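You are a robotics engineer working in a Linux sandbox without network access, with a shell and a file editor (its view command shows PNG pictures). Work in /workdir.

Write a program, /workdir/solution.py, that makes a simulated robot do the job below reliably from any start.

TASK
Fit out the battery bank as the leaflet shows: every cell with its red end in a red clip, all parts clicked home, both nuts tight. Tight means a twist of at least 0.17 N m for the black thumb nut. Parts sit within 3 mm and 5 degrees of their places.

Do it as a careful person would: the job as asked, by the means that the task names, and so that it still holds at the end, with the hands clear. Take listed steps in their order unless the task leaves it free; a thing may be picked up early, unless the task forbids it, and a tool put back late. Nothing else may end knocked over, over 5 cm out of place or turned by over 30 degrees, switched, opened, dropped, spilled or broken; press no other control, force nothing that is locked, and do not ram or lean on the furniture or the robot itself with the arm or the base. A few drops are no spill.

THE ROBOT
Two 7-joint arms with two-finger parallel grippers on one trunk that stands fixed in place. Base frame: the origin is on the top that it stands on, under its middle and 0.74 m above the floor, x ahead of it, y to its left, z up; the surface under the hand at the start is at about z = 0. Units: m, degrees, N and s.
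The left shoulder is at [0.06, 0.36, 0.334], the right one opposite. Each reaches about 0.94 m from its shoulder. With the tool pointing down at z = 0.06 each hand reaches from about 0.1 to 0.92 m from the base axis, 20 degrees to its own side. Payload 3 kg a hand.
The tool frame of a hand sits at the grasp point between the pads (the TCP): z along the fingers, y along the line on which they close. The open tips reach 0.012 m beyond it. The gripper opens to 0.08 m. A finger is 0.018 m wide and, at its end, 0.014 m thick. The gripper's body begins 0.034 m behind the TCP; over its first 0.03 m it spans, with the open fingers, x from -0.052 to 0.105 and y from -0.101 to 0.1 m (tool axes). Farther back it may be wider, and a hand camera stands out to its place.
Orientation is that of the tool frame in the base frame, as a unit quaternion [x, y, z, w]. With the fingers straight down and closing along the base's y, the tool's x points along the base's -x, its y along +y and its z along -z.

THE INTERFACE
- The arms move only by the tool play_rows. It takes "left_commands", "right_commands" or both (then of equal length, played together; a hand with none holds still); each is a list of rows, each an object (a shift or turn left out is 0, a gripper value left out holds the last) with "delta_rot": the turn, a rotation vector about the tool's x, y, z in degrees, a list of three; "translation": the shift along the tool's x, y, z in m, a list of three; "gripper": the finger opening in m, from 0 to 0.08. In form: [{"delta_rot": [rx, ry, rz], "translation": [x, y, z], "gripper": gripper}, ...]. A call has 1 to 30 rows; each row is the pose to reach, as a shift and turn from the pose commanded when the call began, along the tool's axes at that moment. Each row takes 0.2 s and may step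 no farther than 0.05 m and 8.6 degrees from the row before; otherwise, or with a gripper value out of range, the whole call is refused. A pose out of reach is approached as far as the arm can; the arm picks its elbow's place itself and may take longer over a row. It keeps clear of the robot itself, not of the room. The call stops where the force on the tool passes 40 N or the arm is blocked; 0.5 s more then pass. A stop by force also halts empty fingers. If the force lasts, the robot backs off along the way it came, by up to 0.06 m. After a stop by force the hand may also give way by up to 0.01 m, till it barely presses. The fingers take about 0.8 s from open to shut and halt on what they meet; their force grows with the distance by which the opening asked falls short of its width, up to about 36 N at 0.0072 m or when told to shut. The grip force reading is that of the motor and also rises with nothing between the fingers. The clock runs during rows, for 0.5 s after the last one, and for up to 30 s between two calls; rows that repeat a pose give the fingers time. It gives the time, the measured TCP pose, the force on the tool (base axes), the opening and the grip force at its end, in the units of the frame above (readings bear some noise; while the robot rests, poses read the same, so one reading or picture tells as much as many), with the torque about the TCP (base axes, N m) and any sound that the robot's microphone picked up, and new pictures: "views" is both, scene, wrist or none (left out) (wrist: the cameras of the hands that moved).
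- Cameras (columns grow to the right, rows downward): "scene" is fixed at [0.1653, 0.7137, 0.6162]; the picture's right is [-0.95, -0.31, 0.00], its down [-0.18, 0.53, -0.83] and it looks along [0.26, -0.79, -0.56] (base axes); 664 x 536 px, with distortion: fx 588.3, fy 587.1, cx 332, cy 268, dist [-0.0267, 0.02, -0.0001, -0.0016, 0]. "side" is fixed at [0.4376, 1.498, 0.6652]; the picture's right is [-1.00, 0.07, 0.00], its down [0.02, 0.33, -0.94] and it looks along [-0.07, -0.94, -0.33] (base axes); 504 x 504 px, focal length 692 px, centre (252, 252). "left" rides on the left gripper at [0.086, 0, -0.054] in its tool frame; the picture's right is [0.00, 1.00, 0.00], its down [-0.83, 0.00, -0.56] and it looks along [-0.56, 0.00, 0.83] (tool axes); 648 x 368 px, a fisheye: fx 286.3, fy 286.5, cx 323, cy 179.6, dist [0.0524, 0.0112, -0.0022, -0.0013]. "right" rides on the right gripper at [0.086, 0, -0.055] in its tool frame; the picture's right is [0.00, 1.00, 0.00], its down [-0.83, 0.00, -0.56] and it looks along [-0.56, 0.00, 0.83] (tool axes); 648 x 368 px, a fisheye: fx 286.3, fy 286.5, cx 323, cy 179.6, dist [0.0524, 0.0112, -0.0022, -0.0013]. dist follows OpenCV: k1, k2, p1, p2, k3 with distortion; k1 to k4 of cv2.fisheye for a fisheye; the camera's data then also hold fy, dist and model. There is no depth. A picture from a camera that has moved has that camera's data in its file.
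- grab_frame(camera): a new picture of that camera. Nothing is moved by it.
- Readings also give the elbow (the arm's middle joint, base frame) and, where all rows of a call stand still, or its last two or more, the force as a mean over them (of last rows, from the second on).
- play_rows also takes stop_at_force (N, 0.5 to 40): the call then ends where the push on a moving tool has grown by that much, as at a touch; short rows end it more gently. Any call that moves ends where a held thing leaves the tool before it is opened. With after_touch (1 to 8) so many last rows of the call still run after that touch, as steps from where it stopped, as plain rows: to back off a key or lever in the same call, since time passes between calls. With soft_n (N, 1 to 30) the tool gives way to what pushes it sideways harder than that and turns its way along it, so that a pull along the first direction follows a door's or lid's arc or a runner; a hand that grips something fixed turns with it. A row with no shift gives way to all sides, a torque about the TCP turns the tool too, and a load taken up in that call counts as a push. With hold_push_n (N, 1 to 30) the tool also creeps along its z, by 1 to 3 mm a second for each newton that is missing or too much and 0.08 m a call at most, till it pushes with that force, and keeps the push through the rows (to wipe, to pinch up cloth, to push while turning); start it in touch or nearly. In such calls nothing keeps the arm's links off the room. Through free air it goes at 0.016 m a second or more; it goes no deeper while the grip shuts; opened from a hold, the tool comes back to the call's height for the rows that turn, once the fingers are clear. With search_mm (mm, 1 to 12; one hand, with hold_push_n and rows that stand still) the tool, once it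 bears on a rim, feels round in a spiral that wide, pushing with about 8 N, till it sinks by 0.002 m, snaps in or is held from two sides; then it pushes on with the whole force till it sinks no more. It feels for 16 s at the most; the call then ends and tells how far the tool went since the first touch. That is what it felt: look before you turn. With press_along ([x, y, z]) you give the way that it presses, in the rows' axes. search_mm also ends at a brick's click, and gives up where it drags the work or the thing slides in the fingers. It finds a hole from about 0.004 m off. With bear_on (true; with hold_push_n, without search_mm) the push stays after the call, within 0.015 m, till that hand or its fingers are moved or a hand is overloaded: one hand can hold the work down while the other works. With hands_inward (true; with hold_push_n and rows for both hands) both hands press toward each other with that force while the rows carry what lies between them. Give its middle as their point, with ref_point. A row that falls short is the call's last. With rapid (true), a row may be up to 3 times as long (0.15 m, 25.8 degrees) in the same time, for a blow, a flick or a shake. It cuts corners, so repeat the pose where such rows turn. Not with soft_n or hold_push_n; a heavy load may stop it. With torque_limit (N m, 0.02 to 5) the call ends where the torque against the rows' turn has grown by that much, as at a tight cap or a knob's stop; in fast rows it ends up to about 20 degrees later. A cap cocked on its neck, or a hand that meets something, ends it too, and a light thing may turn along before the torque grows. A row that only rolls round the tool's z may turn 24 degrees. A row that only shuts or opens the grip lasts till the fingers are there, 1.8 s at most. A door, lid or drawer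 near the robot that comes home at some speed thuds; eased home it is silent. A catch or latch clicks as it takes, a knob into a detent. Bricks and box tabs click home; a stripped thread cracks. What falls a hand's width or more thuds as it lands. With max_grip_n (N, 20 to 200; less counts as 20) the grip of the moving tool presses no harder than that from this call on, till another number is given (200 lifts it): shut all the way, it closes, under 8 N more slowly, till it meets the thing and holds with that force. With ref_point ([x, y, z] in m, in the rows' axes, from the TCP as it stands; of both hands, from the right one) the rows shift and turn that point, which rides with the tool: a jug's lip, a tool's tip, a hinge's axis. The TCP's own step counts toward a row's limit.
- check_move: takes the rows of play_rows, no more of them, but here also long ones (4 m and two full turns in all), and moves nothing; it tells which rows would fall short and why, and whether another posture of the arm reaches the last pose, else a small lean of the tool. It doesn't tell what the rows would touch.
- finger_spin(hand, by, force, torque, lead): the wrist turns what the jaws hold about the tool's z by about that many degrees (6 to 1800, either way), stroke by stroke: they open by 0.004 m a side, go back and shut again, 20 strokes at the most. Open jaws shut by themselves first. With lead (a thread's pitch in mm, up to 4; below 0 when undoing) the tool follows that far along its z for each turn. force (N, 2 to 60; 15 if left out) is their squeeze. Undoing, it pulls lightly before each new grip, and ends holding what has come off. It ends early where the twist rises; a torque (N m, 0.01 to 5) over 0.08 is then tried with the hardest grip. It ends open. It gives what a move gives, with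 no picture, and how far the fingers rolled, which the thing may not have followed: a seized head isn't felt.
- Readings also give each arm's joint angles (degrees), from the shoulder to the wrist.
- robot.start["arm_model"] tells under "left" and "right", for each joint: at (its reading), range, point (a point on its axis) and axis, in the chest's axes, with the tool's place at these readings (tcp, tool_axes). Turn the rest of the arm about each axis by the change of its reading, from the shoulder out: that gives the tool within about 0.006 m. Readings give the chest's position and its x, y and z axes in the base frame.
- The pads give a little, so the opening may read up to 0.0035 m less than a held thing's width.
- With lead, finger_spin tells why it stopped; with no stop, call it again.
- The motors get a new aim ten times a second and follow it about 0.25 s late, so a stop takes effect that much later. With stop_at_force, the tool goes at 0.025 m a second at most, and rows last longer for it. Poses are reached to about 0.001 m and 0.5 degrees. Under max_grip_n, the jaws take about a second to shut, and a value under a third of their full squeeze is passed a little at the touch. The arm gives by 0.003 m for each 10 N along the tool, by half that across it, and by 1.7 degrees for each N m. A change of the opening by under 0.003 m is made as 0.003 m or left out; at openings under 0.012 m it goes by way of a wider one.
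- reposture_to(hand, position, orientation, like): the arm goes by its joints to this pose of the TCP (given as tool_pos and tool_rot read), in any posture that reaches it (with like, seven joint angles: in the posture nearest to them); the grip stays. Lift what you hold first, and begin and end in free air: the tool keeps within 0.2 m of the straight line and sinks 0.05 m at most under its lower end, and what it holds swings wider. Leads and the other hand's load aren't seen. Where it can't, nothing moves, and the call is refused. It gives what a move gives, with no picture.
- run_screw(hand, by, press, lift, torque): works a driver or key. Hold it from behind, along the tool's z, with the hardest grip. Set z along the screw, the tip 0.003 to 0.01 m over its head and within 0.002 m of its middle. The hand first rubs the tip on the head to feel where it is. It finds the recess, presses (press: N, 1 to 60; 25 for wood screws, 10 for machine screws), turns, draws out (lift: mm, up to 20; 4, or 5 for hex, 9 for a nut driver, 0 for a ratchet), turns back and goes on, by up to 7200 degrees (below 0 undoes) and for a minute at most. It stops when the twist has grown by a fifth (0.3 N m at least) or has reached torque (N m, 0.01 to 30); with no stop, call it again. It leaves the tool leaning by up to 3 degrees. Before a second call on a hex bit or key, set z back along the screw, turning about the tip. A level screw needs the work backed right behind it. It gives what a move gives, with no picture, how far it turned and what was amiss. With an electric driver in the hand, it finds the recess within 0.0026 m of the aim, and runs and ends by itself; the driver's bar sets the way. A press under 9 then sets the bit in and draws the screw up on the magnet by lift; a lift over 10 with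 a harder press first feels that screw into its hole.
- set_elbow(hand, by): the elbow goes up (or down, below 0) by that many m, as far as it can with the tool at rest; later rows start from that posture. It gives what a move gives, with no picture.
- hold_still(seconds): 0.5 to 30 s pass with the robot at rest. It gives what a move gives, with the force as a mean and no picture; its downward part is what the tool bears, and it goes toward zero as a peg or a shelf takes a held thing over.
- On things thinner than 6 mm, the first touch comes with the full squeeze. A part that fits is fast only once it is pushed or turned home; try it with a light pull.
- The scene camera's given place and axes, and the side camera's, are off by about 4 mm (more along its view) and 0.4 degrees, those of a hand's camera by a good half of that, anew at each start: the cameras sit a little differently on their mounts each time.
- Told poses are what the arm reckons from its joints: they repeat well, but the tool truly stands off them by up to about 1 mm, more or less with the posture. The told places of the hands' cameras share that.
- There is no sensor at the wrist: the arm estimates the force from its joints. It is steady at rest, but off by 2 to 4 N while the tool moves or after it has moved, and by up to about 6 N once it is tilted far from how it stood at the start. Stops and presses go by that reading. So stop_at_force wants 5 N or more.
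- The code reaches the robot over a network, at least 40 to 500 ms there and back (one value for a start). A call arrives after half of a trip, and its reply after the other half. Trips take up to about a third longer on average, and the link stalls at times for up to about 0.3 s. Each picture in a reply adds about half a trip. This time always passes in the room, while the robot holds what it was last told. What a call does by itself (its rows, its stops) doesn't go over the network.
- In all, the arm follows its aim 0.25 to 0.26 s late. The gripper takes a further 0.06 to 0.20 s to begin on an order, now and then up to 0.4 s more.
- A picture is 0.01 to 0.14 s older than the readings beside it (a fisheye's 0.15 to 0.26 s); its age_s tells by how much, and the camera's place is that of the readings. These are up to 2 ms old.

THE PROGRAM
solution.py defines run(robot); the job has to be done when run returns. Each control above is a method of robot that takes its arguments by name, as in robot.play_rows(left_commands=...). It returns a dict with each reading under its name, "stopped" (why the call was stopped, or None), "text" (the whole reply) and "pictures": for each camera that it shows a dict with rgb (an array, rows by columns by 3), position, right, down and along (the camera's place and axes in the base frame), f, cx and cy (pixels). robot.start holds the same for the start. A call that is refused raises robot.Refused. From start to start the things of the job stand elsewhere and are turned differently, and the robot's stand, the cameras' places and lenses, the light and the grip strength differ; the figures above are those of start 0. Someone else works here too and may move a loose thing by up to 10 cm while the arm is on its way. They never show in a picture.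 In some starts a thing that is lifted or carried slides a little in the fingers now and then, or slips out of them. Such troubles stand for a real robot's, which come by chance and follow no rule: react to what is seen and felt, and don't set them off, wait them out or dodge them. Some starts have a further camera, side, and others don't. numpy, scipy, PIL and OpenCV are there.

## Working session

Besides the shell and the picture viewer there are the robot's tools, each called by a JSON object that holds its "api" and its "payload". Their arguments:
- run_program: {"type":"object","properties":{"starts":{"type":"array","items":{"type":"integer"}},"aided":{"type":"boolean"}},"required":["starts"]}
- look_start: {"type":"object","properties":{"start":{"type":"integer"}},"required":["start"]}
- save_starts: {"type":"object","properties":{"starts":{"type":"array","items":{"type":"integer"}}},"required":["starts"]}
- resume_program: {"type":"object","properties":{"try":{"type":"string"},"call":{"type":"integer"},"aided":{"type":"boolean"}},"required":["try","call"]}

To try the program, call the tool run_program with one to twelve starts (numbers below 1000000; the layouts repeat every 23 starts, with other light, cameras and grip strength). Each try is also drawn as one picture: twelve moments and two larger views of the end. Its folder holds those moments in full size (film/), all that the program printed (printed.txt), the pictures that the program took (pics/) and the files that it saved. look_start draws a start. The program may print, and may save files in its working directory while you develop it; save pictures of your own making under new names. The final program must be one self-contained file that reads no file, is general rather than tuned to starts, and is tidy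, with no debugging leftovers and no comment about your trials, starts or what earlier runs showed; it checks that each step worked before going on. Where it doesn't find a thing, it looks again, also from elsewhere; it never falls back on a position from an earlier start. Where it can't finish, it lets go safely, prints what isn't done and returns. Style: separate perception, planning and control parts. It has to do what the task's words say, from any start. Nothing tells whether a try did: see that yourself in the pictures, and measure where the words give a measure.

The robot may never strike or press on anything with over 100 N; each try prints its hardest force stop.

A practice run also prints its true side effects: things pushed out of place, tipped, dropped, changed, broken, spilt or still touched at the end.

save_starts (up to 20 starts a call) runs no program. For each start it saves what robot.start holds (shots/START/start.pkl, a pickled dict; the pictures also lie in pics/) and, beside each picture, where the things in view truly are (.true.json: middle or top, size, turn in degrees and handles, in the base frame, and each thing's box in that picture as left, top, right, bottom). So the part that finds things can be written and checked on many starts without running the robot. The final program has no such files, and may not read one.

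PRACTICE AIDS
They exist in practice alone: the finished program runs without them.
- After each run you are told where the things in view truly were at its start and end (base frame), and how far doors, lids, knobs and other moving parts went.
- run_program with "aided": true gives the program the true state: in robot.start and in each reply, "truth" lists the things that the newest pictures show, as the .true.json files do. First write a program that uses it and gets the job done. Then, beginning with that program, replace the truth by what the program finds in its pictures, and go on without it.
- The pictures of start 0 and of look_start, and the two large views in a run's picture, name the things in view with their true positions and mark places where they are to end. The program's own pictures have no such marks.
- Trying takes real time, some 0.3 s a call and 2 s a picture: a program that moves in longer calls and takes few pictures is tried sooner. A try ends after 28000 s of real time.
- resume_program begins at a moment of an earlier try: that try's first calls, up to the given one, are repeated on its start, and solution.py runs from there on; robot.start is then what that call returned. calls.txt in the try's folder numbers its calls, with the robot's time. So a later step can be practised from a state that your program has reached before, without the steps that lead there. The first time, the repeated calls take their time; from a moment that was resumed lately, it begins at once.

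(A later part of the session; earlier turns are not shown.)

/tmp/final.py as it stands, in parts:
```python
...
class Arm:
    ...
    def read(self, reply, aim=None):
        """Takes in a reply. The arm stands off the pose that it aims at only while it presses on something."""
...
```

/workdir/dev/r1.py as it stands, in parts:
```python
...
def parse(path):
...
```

```bash
cd /workdir; cat src/10_geometry.py src/22_parts.py src/38_bench.py
```

```text
# ======================================================================================
# Geometry
# ======================================================================================

MM = 0.001
EX, EY, EZ = np.eye(3)


def unit(v):
    v = np.asarray(v, float)
    return v / (np.linalg.norm(v, axis=-1, keepdims=True) + 1e-12)


def frame(position=(0, 0, 0), rotation=None):
    """A rigid transform as a 4 x 4 matrix."""
    T = np.eye(4)
    T[:3, 3] = position
    if rotation is not None:
        T[:3, :3] = rotation
    return T


def shift(x=0.0, y=0.0, z=0.0):
    return frame((x, y, z))


def turn(axis, degrees):
    return twist(np.r_[0, 0, 0, unit(axis) * np.radians(degrees)])


def twist(v):
    """The transform of a shift v[:3] and a rotation vector v[3:]."""
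    return frame(v[:3], cv2.Rodrigues(np.asarray(v[3:6], float))[0])


def untwist(T):
    return np.r_[T[:3, 3], Rotation.from_matrix(T[:3, :3]).as_rotvec()]


def inv(T):
    return frame(-T[:3, 3] @ T[:3, :3], T[:3, :3].T)


def apply(T, points):
    return np.asarray(points, float) @ T[:3, :3].T + T[:3, 3]


def moved(T, offset):
    """T shifted along the axes of the frame that it is given in."""
    return frame(T[:3, 3] + offset, T[:3, :3])


def aimed(position, z, y):
    """The frame with the z axis given and its y axis as near to y as can be."""
    z = unit(z)
    x = unit(np.cross(y, z))
    return frame(position, np.c_[x, np.cross(z, x), z])


def gap(A, B):
    """The distance (m) and the angle (degrees) between two frames."""
    d = untwist(inv(A) @ B)
    return np.linalg.norm(d[:3]), np.degrees(np.linalg.norm(d[3:]))
# ======================================================================================
# The things of the job (mm). A part's frame is upright when the part is in its place; the
# board's frame lies on the bench under the middle of the six cells, with the fuses toward -x.
# ======================================================================================

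class Kind:
    """A kind of part: its shape, its colour and the turns that leave it the same.

    Each pinch is a closing axis with the middle and size of the box whose two faces the pads may touch;
    a makeshift pinch is for when the others will not do.
    The sketch is a few plain solids about the part's middle that stand for it in a first search.
    """

    def __init__(self, name, solids, colour, pinches=None, twins=(np.eye(4),), sketch=None, makeshift=()):
        self.name, self.colour, self.twins, self.makeshift = name, colour, np.array(twins), makeshift
        self.shape = Shape(solids)
        bodies = [s for s in solids if s.tag == "body"]
        self.pinches = pinches or [(axis, s.middle / MM, s.size / MM) for s in bodies for axis in (0, 1)]
        self.middle = (np.min([s.low for s in bodies], 0) + np.max([s.high for s in bodies], 0)) / 2
        self.sketch = sketch or [block((0, 0, 0), bodies[0].size / MM)]
        self.size = np.ptp(np.concatenate([s.corners for s in self.sketch]), axis=0)
        self.radius = np.linalg.norm(self.shape.corners - self.middle, axis=1).max()
        self.pinned = any(s.tag == "pin" for s in solids)
        self.colours = {colour} | {s.colour for s in solids if s.tag == "body" and s.colour}


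def turns_about(axis, count):
    return [turn(axis, 360 * k / count) for k in range(count)]


def pins(*rows):
    return [block((x, y, -5), (a, b, 10), "pin", colour="metal") for x, y, a, b in rows]


def prints(height, *rows, colour="other"):
    return [block((x, y, height), (a, b, 0.1), "print", colour=colour) for x, y, a, b in rows]


def socket(size, *holes):
    return Shape([block((0, 0, -6), (*size, 12), "socket"), *prints(0, *holes)], spacing=1)


def fuse(colour):
    return Kind(colour + " fuse", [block((0, 0, 11), (29, 9, 22), rounding=0.5),
                                   *pins((-8.5, 0, 8.3, 1.5), (8.5, 0, 8.3, 1.5))],
                colour, twins=turns_about(EZ, 2), makeshift=[(2, (0, 0, 6), (14, 1.5, 32))])


def relay(colour):
    return Kind(colour + " relay", [block((0, 0, 13), (28, 28, 26), rounding=0.5),
                                    *pins((4, -8, 6.4, 1.4), (4, 8, 6.4, 1.4), (-8, 0, 1.4, 6.4)),
                                    *prints(26, (-8.5, 0, 5.3, 23))],
                colour)


CELL = Kind("cell", [rod((0, 7.75, 0), 21.2, 54, 1, rounding=0.9), rod((0, -27, 0), 21.2, 15.5, 1, rounding=0.9, colour="red")],
            "teal", [(0, (0, 0, 0), (21.2, 66, 2)), (1, (0, 0, 0), (13, 69.5, 13))], turns_about(EY, 24),
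            [rod((0, 7.75, 0), 21.2, 54, 1, sides=8), rod((0, -27, 0), 21.2, 15.5, 1, sides=8, colour="red")])
COVER = Kind("cover", [block((0, 0, 12.5), (14, 60, 19), rounding=3), block((0, 0, 1.5), (104, 212, 3), "clear")],
             "orange", [(0, (0, 0, 12.5), (14, 18, 19))], turns_about(EZ, 2), makeshift=[(1, (0, 0, 12.5), (14, 60, 19))])
NUT = Kind("nut", [rod((0, 0, 10.2), 23.6, 10.4), rod((0, 0, 2.5), 11, 5, tag="hub"),
                   rod((0, 0, 15.4), 9.9, 0.1, tag="print", colour="other")],
           "black", [(0, (0, 0, 10.2), (23.6, 2, 10.4)), (2, (0, 0, 7.7), (11, 11, 15.4))], turns_about(EZ, 12),
           [rod((0, 0, 0), 23.6, 10.4, sides=8)])
METER = Kind("volt meter", [block((0, 0, 9), (26, 48, 18), rounding=0.8), *pins((4, -11, 4, 12), (-4, 11, 4, 4)),
                            *prints(18, (2.9, 0, 14.2, 40.4), colour="white")], "white")
CHARGER = Kind("charging module", [block((0, 0, 10), (26, 40, 20), rounding=0.8), *pins((4, 9, 4, 12), (-4, -9, 4, 4)),
                                   *prints(20, (3.9, -9.3, 7.8, 14.8), (3.9, 9.3, 7.8, 14.8))], "green")
LINK = Kind("isolator link", [block((0, 0, 6), (30, 16, 12), rounding=1), block((0, 0, 21), (26, 12, 18), rounding=3),
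                              *pins((-8, 0, 4, 4), (8, 0, 4, 4))],
            "red", twins=turns_about(EZ, 2), sketch=[block((0, 0, 0), (28, 14, 29.5))],
            makeshift=[(2, (0, 0, 10), (14, 4, 40))])

SOCKET_TOP = 26.5
FUSE_SOCKET = socket((37.5, 18), (-8.5, 0, 11.5, 5.2), (8.5, 0, 11.5, 5.2))
RELAY_SOCKET = socket((34, 34), (4, -8, 10, 5), (4, 8, 10, 5), (-8, 0, 5, 10))
# Plug-in parts in the leaflet's order, each with its socket's middle and shape.
SOCKETS = {relay("black"): ((32, -137.8), RELAY_SOCKET), relay("purple"): ((32, -186.6), RELAY_SOCKET),
           METER: ((-26, -162), socket((30, 54), (4, -11, 7.5, 16), (-4, 11, 7.7, 7.7))),
           CHARGER: ((-86, -162), socket((30, 46), (4, 9, 7.5, 15.5), (-4, -9, 7.5, 7.5))),
           fuse("yellow"): ((-86, 80), FUSE_SOCKET), fuse("green"): ((-86, 50), FUSE_SOCKET),
           fuse("orange"): ((-86, 20), FUSE_SOCKET), fuse("blue"): ((-86, -10), FUSE_SOCKET),
           LINK: ((-86, -64), socket((37.5, 24), (-8, 0, 7.5, 7.5), (8, 0, 7.5, 7.5)))}
CELL_PLACES = [(x, y) for y in (-40, 40) for x in (-36, 0, 36)]
STUDS = [(0, -94), (0, 94)]
# All steps in the leaflet's order: kind and place.
STEPS = ([(CELL, (x, y, 29)) for x, y in CELL_PLACES] + [(COVER, (0, 0, 48))]
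         + [(NUT, (x, y, 51)) for x, y in STUDS] + [(kind, (x, y, SOCKET_TOP)) for kind, ((x, y), _) in SOCKETS.items()])

BOARD_TOP = 15.0
BOARD = Shape([block((-30, -53.5, BOARD_TOP / 2), (188, 330, BOARD_TOP), "plate")]
              + [block((x, y, SOCKET_TOP - 6), shape.solids[0].size / MM, "socket") for (x, y), shape in SOCKETS.values()]
              + [block((0, y + side * 24.5, 25), (101, 6, 19), "clip") for y in (-40, 40) for side in (-1, 1)]
              + [block((0, y + side * 37.5, 28), (82, 4, 24), "clip") for y in (-40, 40) for side in (-1, 1)]
              + [rod((x, y, 32), 13, 32, tag="post", sides=12) for x, y in STUDS]
              + [rod((x, y, 57), 6, 18, tag="post", sides=12) for x, y in STUDS], spacing=4)
# The white marks between the clips: x, y, and whether the mark is a plus.
MARKS = [(x, y, plus) for x in (-36, 0, 36) for y, plus in ((51, False), (29, True), (-29, False), (-51, True))]

# The fittings beside the board, and the zones round it that the arms stay out of.
FITTINGS = Shape([block((14.5, 192.5, 3.5), (241, 95, 7), "rack"), block((17.5, -318.5, 8.5), (255, 133, 17), "stand")]
                 + [block((14.5, 193 + side * 24, 13), (225, 6, 12), "pegs") for side in (-1, 1)], spacing=4)
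WORK_AREA = ((-370, 390), (-582, 345))
TALLEST_PART = 36
KEEP_OUT = [((402, 900), (-900, 1500), (0, 1500)), ((-700, 900), (-900, -590), (0, 1500)),
            ((-108, 188), (297, 1500), (0, 95)), ((230, 410), (355, 1500), (0, 310)), ((-900, -375), (-600, 1500), (-20, 1))]
# The leaflet's frame lies at the middle of its foot, with x toward its back.
LEAFLET_WIDTH, LEAFLET_HEIGHT, LEAFLET_LEAN = 425, 308, 20


# ======================================================================================
# Perception: what is where on the bench
# ======================================================================================

class Thing:
    """One part, loose or in its place.

    Its lead is how much likelier its pose is than any quite different one; flat tells that it lies on level ground,
    awkward that no way was found to take it as it lies, and knocked that a hand may have run into it.
    """

    def __init__(self, kind, pose, credence=1.0, lead=0.0, inspected=False):
        self.kind, self.pose, self.credence, self.lead, self.inspected = kind, pose, credence, lead, inspected
        self.flat = self.awkward = self.knocked = False

    @property
    def spot(self):
        return apply(self.pose, self.kind.middle)

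    def boxes(self, tags=None):
        return self.kind.shape.boxes(self.pose, tags)


def credence(kind, views, pose):
    """How surely the pictures show such a part there: about 1 where they do, 0 or less where they don't."""
    return likelihood(kind, views, pose) / (np.mean([colour_fit(view, kind, pose)[1] for view in views]) + 100)


def shows(view, thing):
    """False if this picture would have to show the thing about where it is thought to be, and doesn't."""
    pose = refine([view], thing.kind.shape, thing.pose, (6, 4, 3), near_pose(thing.pose, [0.003] * 3 + [0.1] * 3))[0]
    fit, area = colour_fit(view, thing.kind, pose)
    return area < 200 or fit > 0 or credence(thing.kind, [view], pose) > 0.1


class Bench:
    """The board, the leaflet and the parts, with a map of the colours that the pictures showed round the board."""

    GRID = 0.003
    HEIGHT = 0.011
    KEPT_VIEWS = 16

    def __init__(self, board, robot_feet):
        self.board, self.leaflet, self.feet = board, None, list(robot_feet)
        self.loose, self.seated, self.views, self.changes = [], [], [], []
        self.random = np.random.default_rng(2)
        xs, ys = (np.arange(low, high, self.GRID / MM) * MM for low, high in WORK_AREA)
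        self.grid = apply(board, np.stack(np.broadcast_arrays(xs[:, None], ys[None, :], 0), -1))
        self.level_map()
        self.map = {kind.colour: np.zeros(self.grid.shape[:2], np.float32) for kind, _ in STEPS}
        self.known = {colour: np.zeros_like(plan) for colour, plan in self.map.items()}
        self.interest = np.ones(self.grid.shape[:2])

    def floors(self):
        """The upright boxes that a part may lie on."""
        return np.array(BOARD.boxes(self.board, ["plate", "socket"]) + FITTINGS.boxes(self.board, ["rack", "stand"])
                        + [b for thing in self.seated for b in thing.boxes(["body", "clear"])])

    def level_map(self):
        self.grid[..., 2] = ground_under(self.grid, self.floors()) + self.HEIGHT

    def add_seated(self, thing):
        self.seated.append(thing)
        self.level_map()
        for colour in thing.kind.colours & set(self.map):
            self.map[colour][self.around(thing.spot, 0.07)] = 0

    def scenery(self):
        """The boxes of all that is known and not loose, and their tones."""
        groups = [(BOARD.boxes(self.board, ["plate", "socket", "post"]), GREY), (FITTINGS.boxes(self.board), WOODEN),
                  (BOARD.boxes(self.board, ["clip"]), GREY | TONES["red"]), (self.feet, GREY),
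                  (surroundings(self.board, self.leaflet)[:-1 if self.leaflet is None else None], MOTLEY)]
        groups += [(thing.boxes(["body"]), GREY | sum(TONES[colour] for colour in thing.kind.colours)) for thing in self.seated]
        return [b for boxes, _ in groups for b in boxes], [tone for boxes, tone in groups for _ in boxes]

    def obstacles(self, *without):
        """The boxes that hands have to keep clear of."""
        return (BOARD.boxes(self.board) + FITTINGS.boxes(self.board) + surroundings(self.board, self.leaflet)
                + [b for thing in self.loose + self.seated if thing not in without for b in thing.boxes()])

    def furnish(self, view):
        """Tells a view which known things are before it."""
        boxes, tones = self.scenery()
        view.boxes, view.tones = np.array(boxes + view.hands), np.array(tones + [GREY] * len(view.hands))
        view.cache.pop(("backdrop",), None)

    def spot_leaflet(self, views):
        self.leaflet = None
        for view in views:
            self.furnish(view)
        self.leaflet = find_leaflet(views, self.board, self.random)

    def take_in(self, view):
        """Lays a picture over the map; the nearer and steeper its look, the more it counts."""
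        self.furnish(view)
        sight = view.eye - self.grid
        distance = np.linalg.norm(sight, axis=-1).astype(np.float32)
        pixels = view.project(self.grid).astype(np.float32)
        worth = np.minimum((0.25 / distance) ** 2 * (sight[..., 2] / distance) ** 2, 1) * view.inside(pixels)
        depth, tone = (cv2.remap(image, pixels, None, cv2.INTER_NEAREST) for image in view.backdrop())
        for colour, plan in self.map.items():
            weight = worth * (depth > distance - 0.012) * (tone & TONES[colour] == 0)
            shown = np.maximum(cv2.remap(evidence(view, colour), pixels, None, cv2.INTER_LINEAR), 0 if colour in HUES else -0.5)
            plan += (shown - plan) * weight / (weight + self.known[colour] + 1e-6)
            self.known[colour] = np.minimum(self.known[colour] + weight, 1.2)
        view.number = self.views[-1].number + 1 if self.views else 0
        self.views = self.views[1 - self.KEPT_VIEWS:] + [view]
        for older in self.views[:-4]:
            older.cache = {key: kept for key, kept in older.cache.items() if key[0] == "backdrop"}

    def around(self, spot, radius):
        return np.linalg.norm(self.grid[..., :2] - spot[:2], axis=-1) < radius

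    def forget(self, spot, radius):
        """Things may have changed round a spot: the pictures so far no longer tell of it."""
        self.changes.append((self.views[-1].number, spot, radius))
        for colour in self.map:
            self.known[colour][self.around(spot, radius)] = 0
        self.interest[self.around(spot, radius)] = 1

    def views_of(self, spot, count=3):
        """The best pictures of a spot since things last changed there."""
        since = max((number for number, centre, radius in self.changes if np.linalg.norm((centre - spot)[:2]) < radius), default=-1)
        ring = spot + np.array([(0, 0, 0), (1, 1, 0), (1, -1, 0), (-1, 1, 0), (-1, -1, 0)]) * 0.012 + EZ * 0.008
        rated = [(view.sees(ring).mean() ** 2 * unit(view.eye - spot)[2] / np.linalg.norm(view.eye - spot), view)
                 for view in self.views if view.number > since]
        rated.sort(key=lambda pair: -pair[0])
        return [view for worth, view in rated[:count] if worth > 0.25 * rated[0][0]]

    def identify(self, colour, spot, views, thorough, known=None):
        """The likeliest part of this colour at a spot, or None; a thing that is known to be there is tried first."""
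        placed_kinds = [thing.kind for thing in self.seated]
        kinds = {kind for kind, _ in STEPS
                 if kind.colour == colour and placed_kinds.count(kind) < sum(k is kind for k, _ in STEPS)}
        level = ground_under(spot, self.floors())
        fits = [(*fit, kind) for kind in sorted(kinds, key=lambda kind: kind.name) if views
                for fit in fit_part(kind, views, spot, level, self.random, thorough,
                                    [known.pose] if known and known.kind is kind else [])]
        if not fits:
            return None
        best, pose, kind = max(fits, key=lambda fit: fit[0])
        rivals = [value for value, other, k in fits if k is not kind or turned_apart(kind, pose, other) > 20]
        thing = Thing(kind, pose, credence(kind, views, pose), best - max(rivals + [0]), thorough)
        if thing.credence <= 0.2:
            return None
        if thorough:
            self.bring_to_rest(thing, views)
        if kind is CELL:
            thing.pose = thing.pose @ turn(EY, np.degrees(np.arctan2(thing.pose[2, 0], thing.pose[2, 2])))
        return thing

    def bring_to_rest(self, thing, views):
        """Lays a thing flat on the ground, unless the pictures show it propped up by something next to it."""
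        thing.pose, free = polished(thing.kind, views, thing.pose, on_bench(thing.kind, thing.pose, 0.0002))
        pose, flat = lying_flat(thing.kind, views, thing.pose, self.floors()) or (None, -np.inf)
        if pose is not None:
            own, floor = np.array([thing.kind.shape.boxes(pose)]), thing.kind.shape.lowest(pose)
            others = self.obstacles(*[other for other in self.loose if np.linalg.norm(other.spot - thing.spot) < 0.012])
            props = np.array([b for b in others if b[3, 2] + np.abs(b[:3, 2]) @ b[4] > floor + 0.002])
            if free - flat < (0.07 if least_gaps(own, props)[0] < 0.003 else 0.3) * abs(free):
                thing.pose, thing.flat = pose, True

    def review(self, thing, views):
        """Puts right what is known of a thing's neighbours, from close pictures of it."""
        own = np.array([thing.boxes()])
        for other in [other for other in self.loose if other is not thing]:
            seen = [view for view in views if view.sees(other.spot[None] + EZ * 0.008)[0]]
            if seen and least_gaps(own, np.array(other.boxes()), 0.05)[0] < 0.035:
                if other.inspected and shows(seen[-1], other):
                    continue
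                self.loose.remove(other)
                other = self.identify(other.kind.colour, other.spot, seen, True, other)
                if other and not self.clashes(other):
                    self.loose.append(other)
        self.take_stock(region=self.around(thing.spot, thing.kind.radius + 0.06))

    def clashes(self, thing):
        """The known loose things that a new one would lie inside."""
        own = np.array([thing.boxes(["body"])])
        return [other for other in self.loose if least_gaps(own, np.array(other.boxes(["body"])), 0.0)[0] < -0.004]

    def take_stock(self, colours=None, region=True):
        """Adds the parts that the map shows and no known thing accounts for."""
        for colour in colours or self.map:
            plan = np.maximum(self.map[colour], 0) * np.minimum(self.known[colour] / 0.05, 1) * region
            for thing in self.loose:
                if colour in thing.kind.colours:
                    plan[self.footprint(thing)] = 0
            for _ in range(10):
                blurred = cv2.GaussianBlur(plan.astype(np.float32), (0, 0), 0.005 / self.GRID)
                if blurred.max() < 0.22:
                    break
                spot = self.grid[np.unravel_index(blurred.argmax(), blurred.shape)]
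                thing = self.identify(colour, spot, self.views_of(spot), False)
                plan[self.around(spot, 0.016)] = 0
                if thing and not self.clashes(thing):
                    self.loose.append(thing)
                    plan[self.footprint(thing)] = 0

    def footprint(self, thing):
        near = self.around(thing.spot, 0.06)
        near[near] = point_gaps(self.grid[near], np.array(thing.boxes(["body"]))).min(1) < 0.009
        return near

    def least_known(self, colour):
        """The middle of the patch that most wants another look, and how much it does (0 to 1)."""
        boxes, tones = self.scenery()
        coarse = self.grid[::3, ::3]
        open_ground = point_gaps(coarse, np.array(boxes)[np.array(tones) & TONES[colour] > 0]).min(-1) > 0.012
        want = np.maximum(1 - self.known[colour] / 0.5, 0)[::3, ::3] * self.interest[::3, ::3] * open_ground
        want = cv2.GaussianBlur(want, (0, 0), 0.05 / (3 * self.GRID), borderType=cv2.BORDER_CONSTANT) * open_ground
        spot = coarse[np.unravel_index(want.argmax(), want.shape)]
        self.interest[self.around(spot, 0.09)] *= 0.4
        return spot, want.max()
```

```bash
cd /workdir; cat src/54_finding.py src/48_turns.py src/49_viewpoints.py src/46_grasps.py; python dev/build.py /tmp/final.py; python - <<'EOF'
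import ast,builtins,collections,re
src=open('/tmp/final.py').read(); t=ast.parse(src)
names=collections.Counter(n.id for n in ast.walk(t) if isinstance(n,ast.Name) and isinstance(n.ctx,ast.Load))
attrs=collections.Counter(n.attr for n in ast.walk(t) if isinstance(n,ast.Attribute) and isinstance(n.ctx,ast.Load))
for n in t.body:
    if isinstance(n,(ast.FunctionDef,ast.ClassDef)) and not names[n.name]: print('unused',n.name)
    if isinstance(n,ast.Assign):
        for x in ast.walk(n):
            if isinstance(x,ast.Name) and isinstance(x.ctx,ast.Store) and not names[x.id]: print('unused const',x.id)
    if isinstance(n,(ast.Import,ast.ImportFrom)):
        for a in n.names:
            if not names[a.asname or a.name]: print('unused import',a.name)
    if isinstance(n,ast.ClassDef):
        for m in n.body:
            if isinstance(m,ast.FunctionDef) and not m.name.startswith('__') and not attrs[m.name]: print('unused method',n.name,m.name)
            if isinstance(m,ast.Assign):
                for x in ast.walk(m):
                    if isinstance(x,ast.Name) and isinstance(x.ctx,ast.Store) and not attrs[x.id] and not names[x.id]: print('unused cls const',x.id)
for x in ast.walk(t):
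    if isinstance(x,ast.Attribute) and isinstance(x.ctx,ast.Store) and not attrs[x.attr]: print('attr never read',x.attr,x.lineno)
import symtable
top=symtable.symtable(src,'f','exec'); G={s.get_name() for s in top.get_symbols() if s.is_assigned() or s.is_imported() or s.is_namespace()}
def walk(tb):
    for s in tb.get_symbols():
        if s.is_global() and s.get_name() not in G and not hasattr(builtins,s.get_name()): print('undefined',s.get_name(),tb.get_name())
    for c in tb.get_children(): walk(c)
walk(top)
for f in ast.walk(t):
    if isinstance(f,ast.FunctionDef):
        L={n.id for n in ast.walk(f) if isinstance(n,ast.Name) and isinstance(n.ctx,ast.Load)}
        for a in f.args.args:
            if a.arg not in L and a.arg!='self': print('unused arg',f.name,a.arg)
        for n in ast.walk(f):
            if isinstance(n,ast.Name) and isinstance(n.ctx,ast.Store) and n.id not in L and n.id!='_': print('unused local',f.name,n.id)
print([ (i+1,len(l)) for i,l in enumerate(src.split('\n')) if len(l)>135])
print(re.findall(r'.*(?:start \d|trial|layout|earlier run|truth|TODO|debug).*',src))
EOF
```

```text
# ======================================================================================
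# Control: looking for things
# ======================================================================================

class Finder:
    """Takes the hand cameras to where the bench wants looking at."""

    LOOKOUT = np.array([18.0, -33, 0, 126, 0, 121, 10])
    # Spots round the board (its frame, mm) from over which the whole bench is seen.
    SURVEY = [(-170, 150), (170, 130), (-190, -150), (160, -180), (-120, -440), (170, -440)]

    def __init__(self, crew):
        self.crew = crew

    @property
    def bench(self):
        return self.crew.bench

    def look_at(self, spot, distance, rise, earlier=(), hands=HANDS):
        """A list of one picture of the bench round a spot, or an empty one if no camera gets there."""
        view = self.crew.look_at(np.r_[spot[:2], max(spot[2] + 0.022, 0.045)], distance, rise, earlier, hands)
        return [view] if view else []

    def take_bearings(self):
        """Finds the board and the leaflet, learns how the cameras sit, and takes stock of the parts."""
        crew, views = self.crew, []
        for swing in (0, 25, -12, 12, 0):
            for arm in crew.arms.values():
                with contextlib.suppress(Trouble):
                    if swing or not views:
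                        crew.make_room_for(arm)
                    crew.travel(arm, self.LOOKOUT + swing * np.eye(7)[0])
                    views.append(crew.look(arm))
            board = find_board(views) if views else None
            if board is not None and self.calibrate_on(board, views):
                break
        else:
            raise Impasse("the board is nowhere to be seen")
        self.bench.spot_leaflet(views)
        for x, y in self.SURVEY:
            views += self.look_at(apply(self.bench.board, (x * MM, y * MM, 0)), 0.27, 78)
        self.bench.spot_leaflet(views)
        for view in views:
            self.bench.take_in(view)
        self.bench.take_stock()

    def calibrate_on(self, board, views):
        """Adds pictures of the board's marks to the views and sets both arms right by them; tells whether that worked."""
        crew = self.crew
        crew.bench, close = Bench(board, crew.feet), []
        for hand in HANDS:
            own = []
            for distance, rise in ((0.26, 75), (0.17, 62), (0.17, 62), (0.17, 62)):
                own += self.look_at(board[:3, 3], distance, rise, own, (hand,))
            close += own
        board, mounts, counts = calibrate(views + close, board, {hand: arm.mount for hand, arm in crew.arms.items()})
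        views += close
        if min(counts.values()) < 12:
            return False
        self.bench.board = board
        for hand, arm in crew.arms.items():
            arm.mount = mounts[hand]
        for view in views:
            view.pose = view.tool @ mounts[view.hand]
        return True

    def inspect(self, thing):
        """Looks at a loose thing from close by till it is plain how it lies; returns it as now known, or None."""
        bench, views, found = self.bench, [], None
        for count in range(1, 6):
            for view in self.look_at(thing.spot, 0.13, 55, views):
                bench.take_in(view)
                views.append(view)
                if count > 1 and not shows(view, found or thing):
                    views, found = [view], None
            if views and count != 2:
                found = bench.identify(thing.kind.colour, (found or thing).spot, views[-3:], True, found or thing)
                if not found or (found.lead > 100 and (len(views) >= 3 or (found.flat and not found.kind.pinned))):
                    break
        bench.loose.remove(thing)
        if not found:
            self.look_round(thing.spot)
            return None
        bench.loose = [other for other in bench.loose if other not in bench.clashes(found)] + [found]
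        bench.review(found, views[-3:])
        return found

    def look_round(self, spot):
        """Takes stock anew round a spot where things have changed."""
        bench, views = self.bench, []
        bench.forget(spot, 0.13)
        for _ in range(2):
            for view in self.look_at(spot, 0.24, 76, views):
                bench.take_in(view)
                views.append(view)
        bench.take_stock(region=bench.around(spot, 0.16))

    def find(self, kind):
        """A loose part of this kind, seen from close by; of several, the one nearest to the board."""
        bench, sweeps = self.bench, 0
        for _ in range(40):
            likely = [thing for thing in bench.loose
                      if thing.kind is kind or (thing.kind.colour == kind.colour and not thing.inspected)]
            if likely:
                thing = self.inspect(max(likely, key=lambda t: (t.kind is kind, not t.awkward, min(t.credence, 0.5),
                                                                -np.linalg.norm(t.spot - bench.board[:3, 3]))))
                if thing and thing.kind is kind:
                    return thing
                continue
            spot, want = bench.least_known(kind.colour)
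            if want < 0.08:
                if sweeps == 2:
                    break
                sweeps += 1
                bench.forget(spot, np.inf)
                for thing in bench.loose:
                    thing.inspected &= thing.kind.colour != kind.colour
            for view in self.look_at(spot, 0.24 - 0.03 * sweeps, 76 - 12 * sweeps):
                bench.take_in(view)
            bench.take_stock([kind.colour])
        raise Impasse(f"no {kind.name} is to be found")


# ======================================================================================
# Planning: turning a nut
# ======================================================================================

NUT_WIDTH = 0.0236
# The shortest and the longest stroke of the hand (degrees).
SHORT_STROKE, LONG_STROKE = 40, 140


def stroke_from(space, joints, load):
    """The stroke that a hand can make about its z while its joints keep off their ends: its start and length (degrees)."""
    tool, ends = space.model.tool(joints), []
    for step in (-10, 10):
        end, path = 0, joints[None]
        while abs(end) < 2 * LONG_STROKE:
            (path,), (arrived,) = space.model.follow(path, [tool @ turn(EZ, end + step)])
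            if not arrived or space.model.spare(path)[0] < 3.2 or path[0, 3] < 40 or space.room(path, load)[0] < 0.002:
                break
            end += step
        ends.append(end)
    length = min(ends[1] - ends[0], LONG_STROKE)
    return max((sum(ends) - length) / 2, -170), length


def turning_hold(planner):
    """The hold for turning a nut at any height on its stud, with an arm that is not folded up and has long strokes."""
    found = []
    for hand, yaw in itertools.product(HANDS, range(0, 360, 15)):
        grasp = shift(z=0.0175) @ turn(EZ, yaw) @ turn(EY, 180)
        hold = Hold(hand, grasp, NUT_WIDTH, 0, planner.place @ grasp, NUT_WIDTH + 0.008, (EZ * 0.035,))
        if planner.reaches(hold):
            length = stroke_from(planner.spaces[hand], hold.path[-1], hand_boxes(hold.opening))[1]
            if length >= SHORT_STROKE:
                found.append((hold.cost + 3 * LONG_STROKE / length + 2 * (hold.path[-1, 3] > 155), hold))
    return min(found, key=lambda option: option[0], default=[None])[-1]


# ======================================================================================
# Planning: where to look from
# ======================================================================================

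def in_sight(target, eyes, boxes, balls, width=0.012):
    """Whether a target is in free sight of each eye, past boxes and balls."""
    shares = np.geomspace(0.12, 0.9, 12)[:, None]
    points = target + (eyes[:, None] - target) * shares
    free = (point_gaps(points, boxes).min(2) > width * shares[:, 0]).all(1)
    if len(balls):
        free &= (np.linalg.norm(points[:, :, None] - balls[:, :3], axis=-1) - balls[:, 3]).min((1, 2)) > width
    return free


def viewpoint(space, mount, load, joints, target, distance, rise, earlier, random):
    """A posture from which a hand camera sees the target, unlike the earlier cameras; with its cost.

    distance (m) and rise (degrees) tell how far off and how high above the target the camera should be.
    """
    count = 500
    bearing = random.uniform(0, 2 * np.pi, count)
    rises = np.radians(np.clip(rise + random.normal(size=count) * 11, 28, 89))
    toward = np.c_[np.cos(bearing) * np.cos(rises), np.sin(bearing) * np.cos(rises), np.sin(rises)]
    stretch = np.exp(np.abs(random.normal(size=count)) * 0.4)
    eyes = target + toward * (distance * stretch)[:, None]
    askew = random.uniform(-1, 1, (count, 2)) * [11, 24]
    across = unit(np.cross(random.normal(size=(count, 3)), toward))
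    cameras = np.tile(np.eye(4), (count, 1, 1))
    cameras[:, :3, :3] = (np.stack([across, np.cross(across, toward), -toward], 2)
                          @ Rotation.from_euler("xy", askew - [3, 0], degrees=True).as_matrix())
    cameras[:, :3, 3] = eyes
    tools = cameras @ inv(mount)
    costs = 5 * np.log(stretch) + ((np.degrees(rises) - rise) / 16) ** 2 + (lean_of(tools) / 60) ** 2
    for camera in earlier:
        apart = np.degrees(np.arccos(np.clip(toward @ unit(camera[:3, 3] - target), -1, 1)))
        rolled = np.degrees(np.arccos(np.clip(cameras[:, :3, 0] @ camera[:3, 0], -1, 1)))
        costs += 5 * np.maximum(1 - apart / (1.5 * (90 - rise) + 5), 0) + np.maximum(1 - rolled / 90, 0)
    usable = (space.hand_room(tools, load) > 0.022) & in_sight(target, eyes, space.boxes, np.r_[space.column, space.other_balls])
    found = []
    for k in [k for k in np.argsort(costs) if usable[k]]:
        postures = space.model.postures(tools[k], 4, 8)
        postures = postures[postures[:, 3] > 42]
        trouble = 0.45 * effort(joints, postures) + 0.15 * effort(READY, postures)
        found += [(costs[k] + trouble[i], postures[i], k) for i in np.argsort(trouble)[:7:3]]
        if len(found) > 150:
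            break
    for cost, posture, k in sorted(found, key=lambda f: f[0]):
        own = np.c_[space.model.forward(posture)[1][0], space.model.RADIUS][ArmModel.LINK < 6]
        if space.link_room(posture, load)[0] > 0.02 and in_sight(target, eyes[k:k + 1], space.boxes, own)[0]:
            return cost, posture
    return np.inf, None
# ======================================================================================
# Planning: grasps
# ======================================================================================

class Grasps:
    """Ways to pinch a part: tool frames in the part's frame, with the width and the weakness of each."""

    # How far the fingertips reach over the faces, and how far beside their middle (mm).
    BITES = (4, 5.5, 7.5, 10, 13, 17)
    ASIDES = (0, -3, 3, -6, 6, -13, 13, -22, 22)

    def __init__(self, frames, widths, costs):
        self.frames, self.widths, self.costs = np.reshape(frames, (-1, 4, 4)), np.array(widths), np.array(costs)

    def __getitem__(self, chosen):
        return Grasps(self.frames[chosen], self.widths[chosen], self.costs[chosen])

    def turned(self, twins):
        """These grasps on the part turned in each of the ways that leave it the same."""
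        return Grasps(twins[:, None] @ self.frames, np.tile(self.widths, len(twins)), np.tile(self.costs, len(twins)))

    @staticmethod
    @functools.cache
    def of(kind):
        rows = []
        for pinch in (*kind.pinches, *kind.makeshift):
            axis, middle, size = pinch
            half, closing = np.array(size) / 2, np.eye(3)[axis]
            makeshift = any(pinch is other for other in kind.makeshift)
            for angle, side, aside in itertools.product(range(0, 360, 15), (1, -1), Grasps.ASIDES):
                ahead = turn(closing, angle)[:3, :3] @ np.roll(closing, 1)
                across = np.cross(closing, ahead)
                if abs(aside) > max(np.abs(across) @ half - 7, 0):
                    continue
                ends = (np.array([-half, half]) - aside * across) / np.where(np.abs(ahead) < 1e-9, 1e-9, ahead)
                enter, leave = ends.min(0).max(), ends.max(0).min()
                for bite in Grasps.BITES:
                    if enter < leave and bite <= leave - enter + 7:
                        point = middle + aside * across + (enter + bite - FINGER_REACH / MM) * ahead
                        ideal = min(13, leave - enter + 3)
                        cost = abs(aside) / 12 + 0.12 * abs(bite - ideal) + 0.45 * max(min(7, ideal) - bite, 0) + 2 * makeshift
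                        rows.append((aimed(point * MM, ahead, side * closing), size[axis] * MM, cost))
        grasps = Grasps(*zip(*rows))
        hands = placed(hand_boxes(grasps.widths + 0.001), grasps.frames)
        grasps = grasps[least_gaps(hands, np.array(kind.shape.boxes(np.eye(4))), 0.001) > 0]
        return grasps.turned(kind.twins[:max(len(kind.twins) // 2, 1)])


def swept(boxes, length):
    """The room that a hand's boxes take while it backs away along its z."""
    boxes = boxes.copy()
    boxes[..., 3, 2] -= length / 2
    boxes[..., 4, 2] += length / 2
    return boxes


def loaded(kind, grasp, width):
    """The boxes of a hand and of the part that it holds, in the tool frame."""
    return np.r_[hand_boxes(width), kind.shape.boxes(inv(grasp))]


def lean_of(tools):
    """The degrees by which tools lean from pointing straight down."""
    return np.degrees(np.arccos(np.clip(-tools[..., 2, 2], -1, 1)))


def bearing_of(T):
    """A key that is the same for frames that are turned alike."""
    return tuple(np.round(T[:3, 1:3].ravel() * 12 + 0.1).astype(int))
3158 lines, longest 145
unused const _
unused method View on_level
unused method View paint
unused run
[(985, 136), (1984, 138), (2094, 143), (2095, 143), (2164, 136), (2490, 145), (2741, 138)]
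['        trials = np.repeat(poses[:, None], tries, 1)', '        trials[..., :3, 3] += moves[..., :3]', '        trials[..., :3, :3] = (Rotation.from_rotvec(moves[..., 3:].reshape(-1, 3)).as_matrix()', '                               .reshape(len(poses), tries, 3, 3) @ trials[..., :3, :3])', '        merits = merit(trials.reshape(-1, 4, 4)).reshape(len(poses), tries)', '        poses = np.where(better[:, None, None], trials[rows, top], poses)']
```

```bash
cd /workdir; ls runs/029_start42 runs/029_start42/pics | head -30; sed -n '1,12p;690,698p' runs/029_start42/calls.txt | cut -c1-300; grep -n -A14 "def on_level\|def paint" src/30_camera.py; awk 'length>132{print FILENAME":"FNR": "$0}' src/*.py; cat src/20_shapes.py | grep -n "^_\|, _ =\|_, "
```

```text
runs/029_start42:
calls.txt
film
film.png
log.txt
pics
printed.txt
rec.pkl
solution.py

runs/029_start42/pics:
000_left.json
000_left.png
000_right.json
000_right.png
000_scene.json
000_scene.png
000_side.json
000_side.png
003_left.json
003_left.png
006_right.json
006_right.png
010_left.json
010_left.png
014_left.json
014_left.png
016_left.json
016_left.png
019_left.json
1 1.8 s reposture_to
2 4.0 s reposture_to
3 4.3 s grab_frame
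4 6.1 s reposture_to
5 6.3 s grab_frame
6 9.1 s reposture_to
7 11.7 s reposture_to
8 11.9 s grab_frame
9 14.4 s reposture_to
10 16.8 s reposture_to
11 17.0 s grab_frame
12 20.2 s reposture_to
690 1729.6 s grab_frame
691 1732.1 s reposture_to
692 1732.3 s grab_frame
693 1739.6 s reposture_to
694 1741.9 s reposture_to
695 1742.1 s grab_frame
696 1743.5 s play_rows
697 1744.4 s play_rows
698 1746.1 s reposture_to
80:    def on_level(self, pixels, height):
81-        """Where the rays of these pixels meet a level plane."""
82-        rays = self.rays(pixels)
83-        return self.eye + rays * (height - self.eye[2]) / np.minimum(rays[..., 2:], -1e-3)
84-
85-    def inside(self, pixels, border=3):
86-        within = ((pixels >= border) & (pixels < np.array([self.width, self.height]) - 1 - border)).all(-1)
87-        return within & (np.linalg.norm(pixels - self.centre, axis=-1) < 0.49 * self.width if self.fisheye else True)
88-
89-    def sees(self, points):
90-        """Which points are in the picture and behind none of the known things."""
91-        free = self.inside(self.project(points))
92-        if len(self.boxes) and free.any():
93-            sight = points[free] - self.eye
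94-            depths = ray_depths(self.eye, unit(sight), self.boxes, self.balls).min(1)
--
124:    def paint(self, shape, pose, mask=None, tags=None):
125-        """Adds the pixels that a shape covers to a mask."""
126-        mask = np.zeros((self.height, self.width), np.uint8) if mask is None else mask
127-        steps = np.linspace(0, 1, 6)[:, None, None]
128-        for s in shape.solids:
129-            if tags is None or s.tag in tags:
130-                middle = (s.low + s.high) / 2
131-                corners = s.corners + np.sign(s.corners - middle) * s.rounding * 0.7
132-                points = corners[s.edges[:, 0]] * steps + corners[s.edges[:, 1]] * (1 - steps)
133-                pixels = self.project(apply(pose, points.reshape(-1, 3)))
134-                cv2.fillConvexPoly(mask, cv2.convexHull(np.round(pixels * 8).astype(np.int32)), 1, shift=3)
135-        return mask
136-
137-    @remembered
138-    def gradients(self):
src/34_board.py:111:         rows = [(view.project(apply(pose, seen[:, :3]), view.tool @ cameras[view.hand] @ twist(wobble)) - seen[:, 3:]).ravel() / 0.15
src/36_poses.py:130:     frames = np.array([pose @ flip for _, pose in poses for flip in (np.eye(4), pivot @ turn(EZ, 180) @ inv(pivot))[:len(kind.sketch)]])
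src/42_clearance.py:177:     """The boxes to keep out of before the board is found: wherever a wall or a thing may stand, less the room that the arm is in."""
src/48_plans.py:198:             if any(h.family in self.barred or self.alone[h.hand].hand_room(h.tool[None], loaded(self.kind, h.grasp, h.opening))[0] < 0.025
src/48_plans.py:308: MEETING_SPOTS = sorted(itertools.product((0.19, 0.24, 0.3), (0.38, 0.45), (0.0, -0.1, 0.1), (0, -35, 35, 70, -70), (0, -25, 25), (0, -20, 20)),
src/48_plans.py:309:                        key=lambda s: 12 * s[0] + 4 * abs(s[1] - 0.38) + 6 * abs(s[2]) + (abs(s[3]) + 2 * abs(s[4]) + 2 * abs(s[5])) / 80)[:150]
src/48_tips.py:69:     shifts = np.r_[np.linspace(0 * stroke, stroke, int(np.linalg.norm(stroke) / 0.012) + 2), [stroke + hold.way / 2, stroke + hold.way]]
src/48_tips.py:149:         hold = Hold(held.hand, held.grasp, held.width, 0, poses[k] @ held.grasp, min(held.width + 0.012, FULL_OPENING), (EZ * 0.06,))
src/52_crew.py:24:         return Space(arm.model, boxes, TALLEST_PART * MM).beside(other.model, other.joints if other_joints is None else other_joints, other.load)
src/52_crew.py:30:             router = Router(space if attempt < 5 else space.guarded(GUARD_MARGINS[-1]), arm.load, arm.joints, goal, room, self.random)
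src/56_handling.py:55:             arm.line((moved(tool, hold.way * 0.8), NEAR), (moved(tool, hold.way * 0.1), NEAR), (tool, 2 * CREEP), stop_at_force=TOUCH + 1)
src/56_handling.py:159:             if arm.would_follow([moved(tool, -EZ * 0.002) for tool in (moved(hold.tool, hold.way / 2), *stroke_frames(hold, stroke))]):
```

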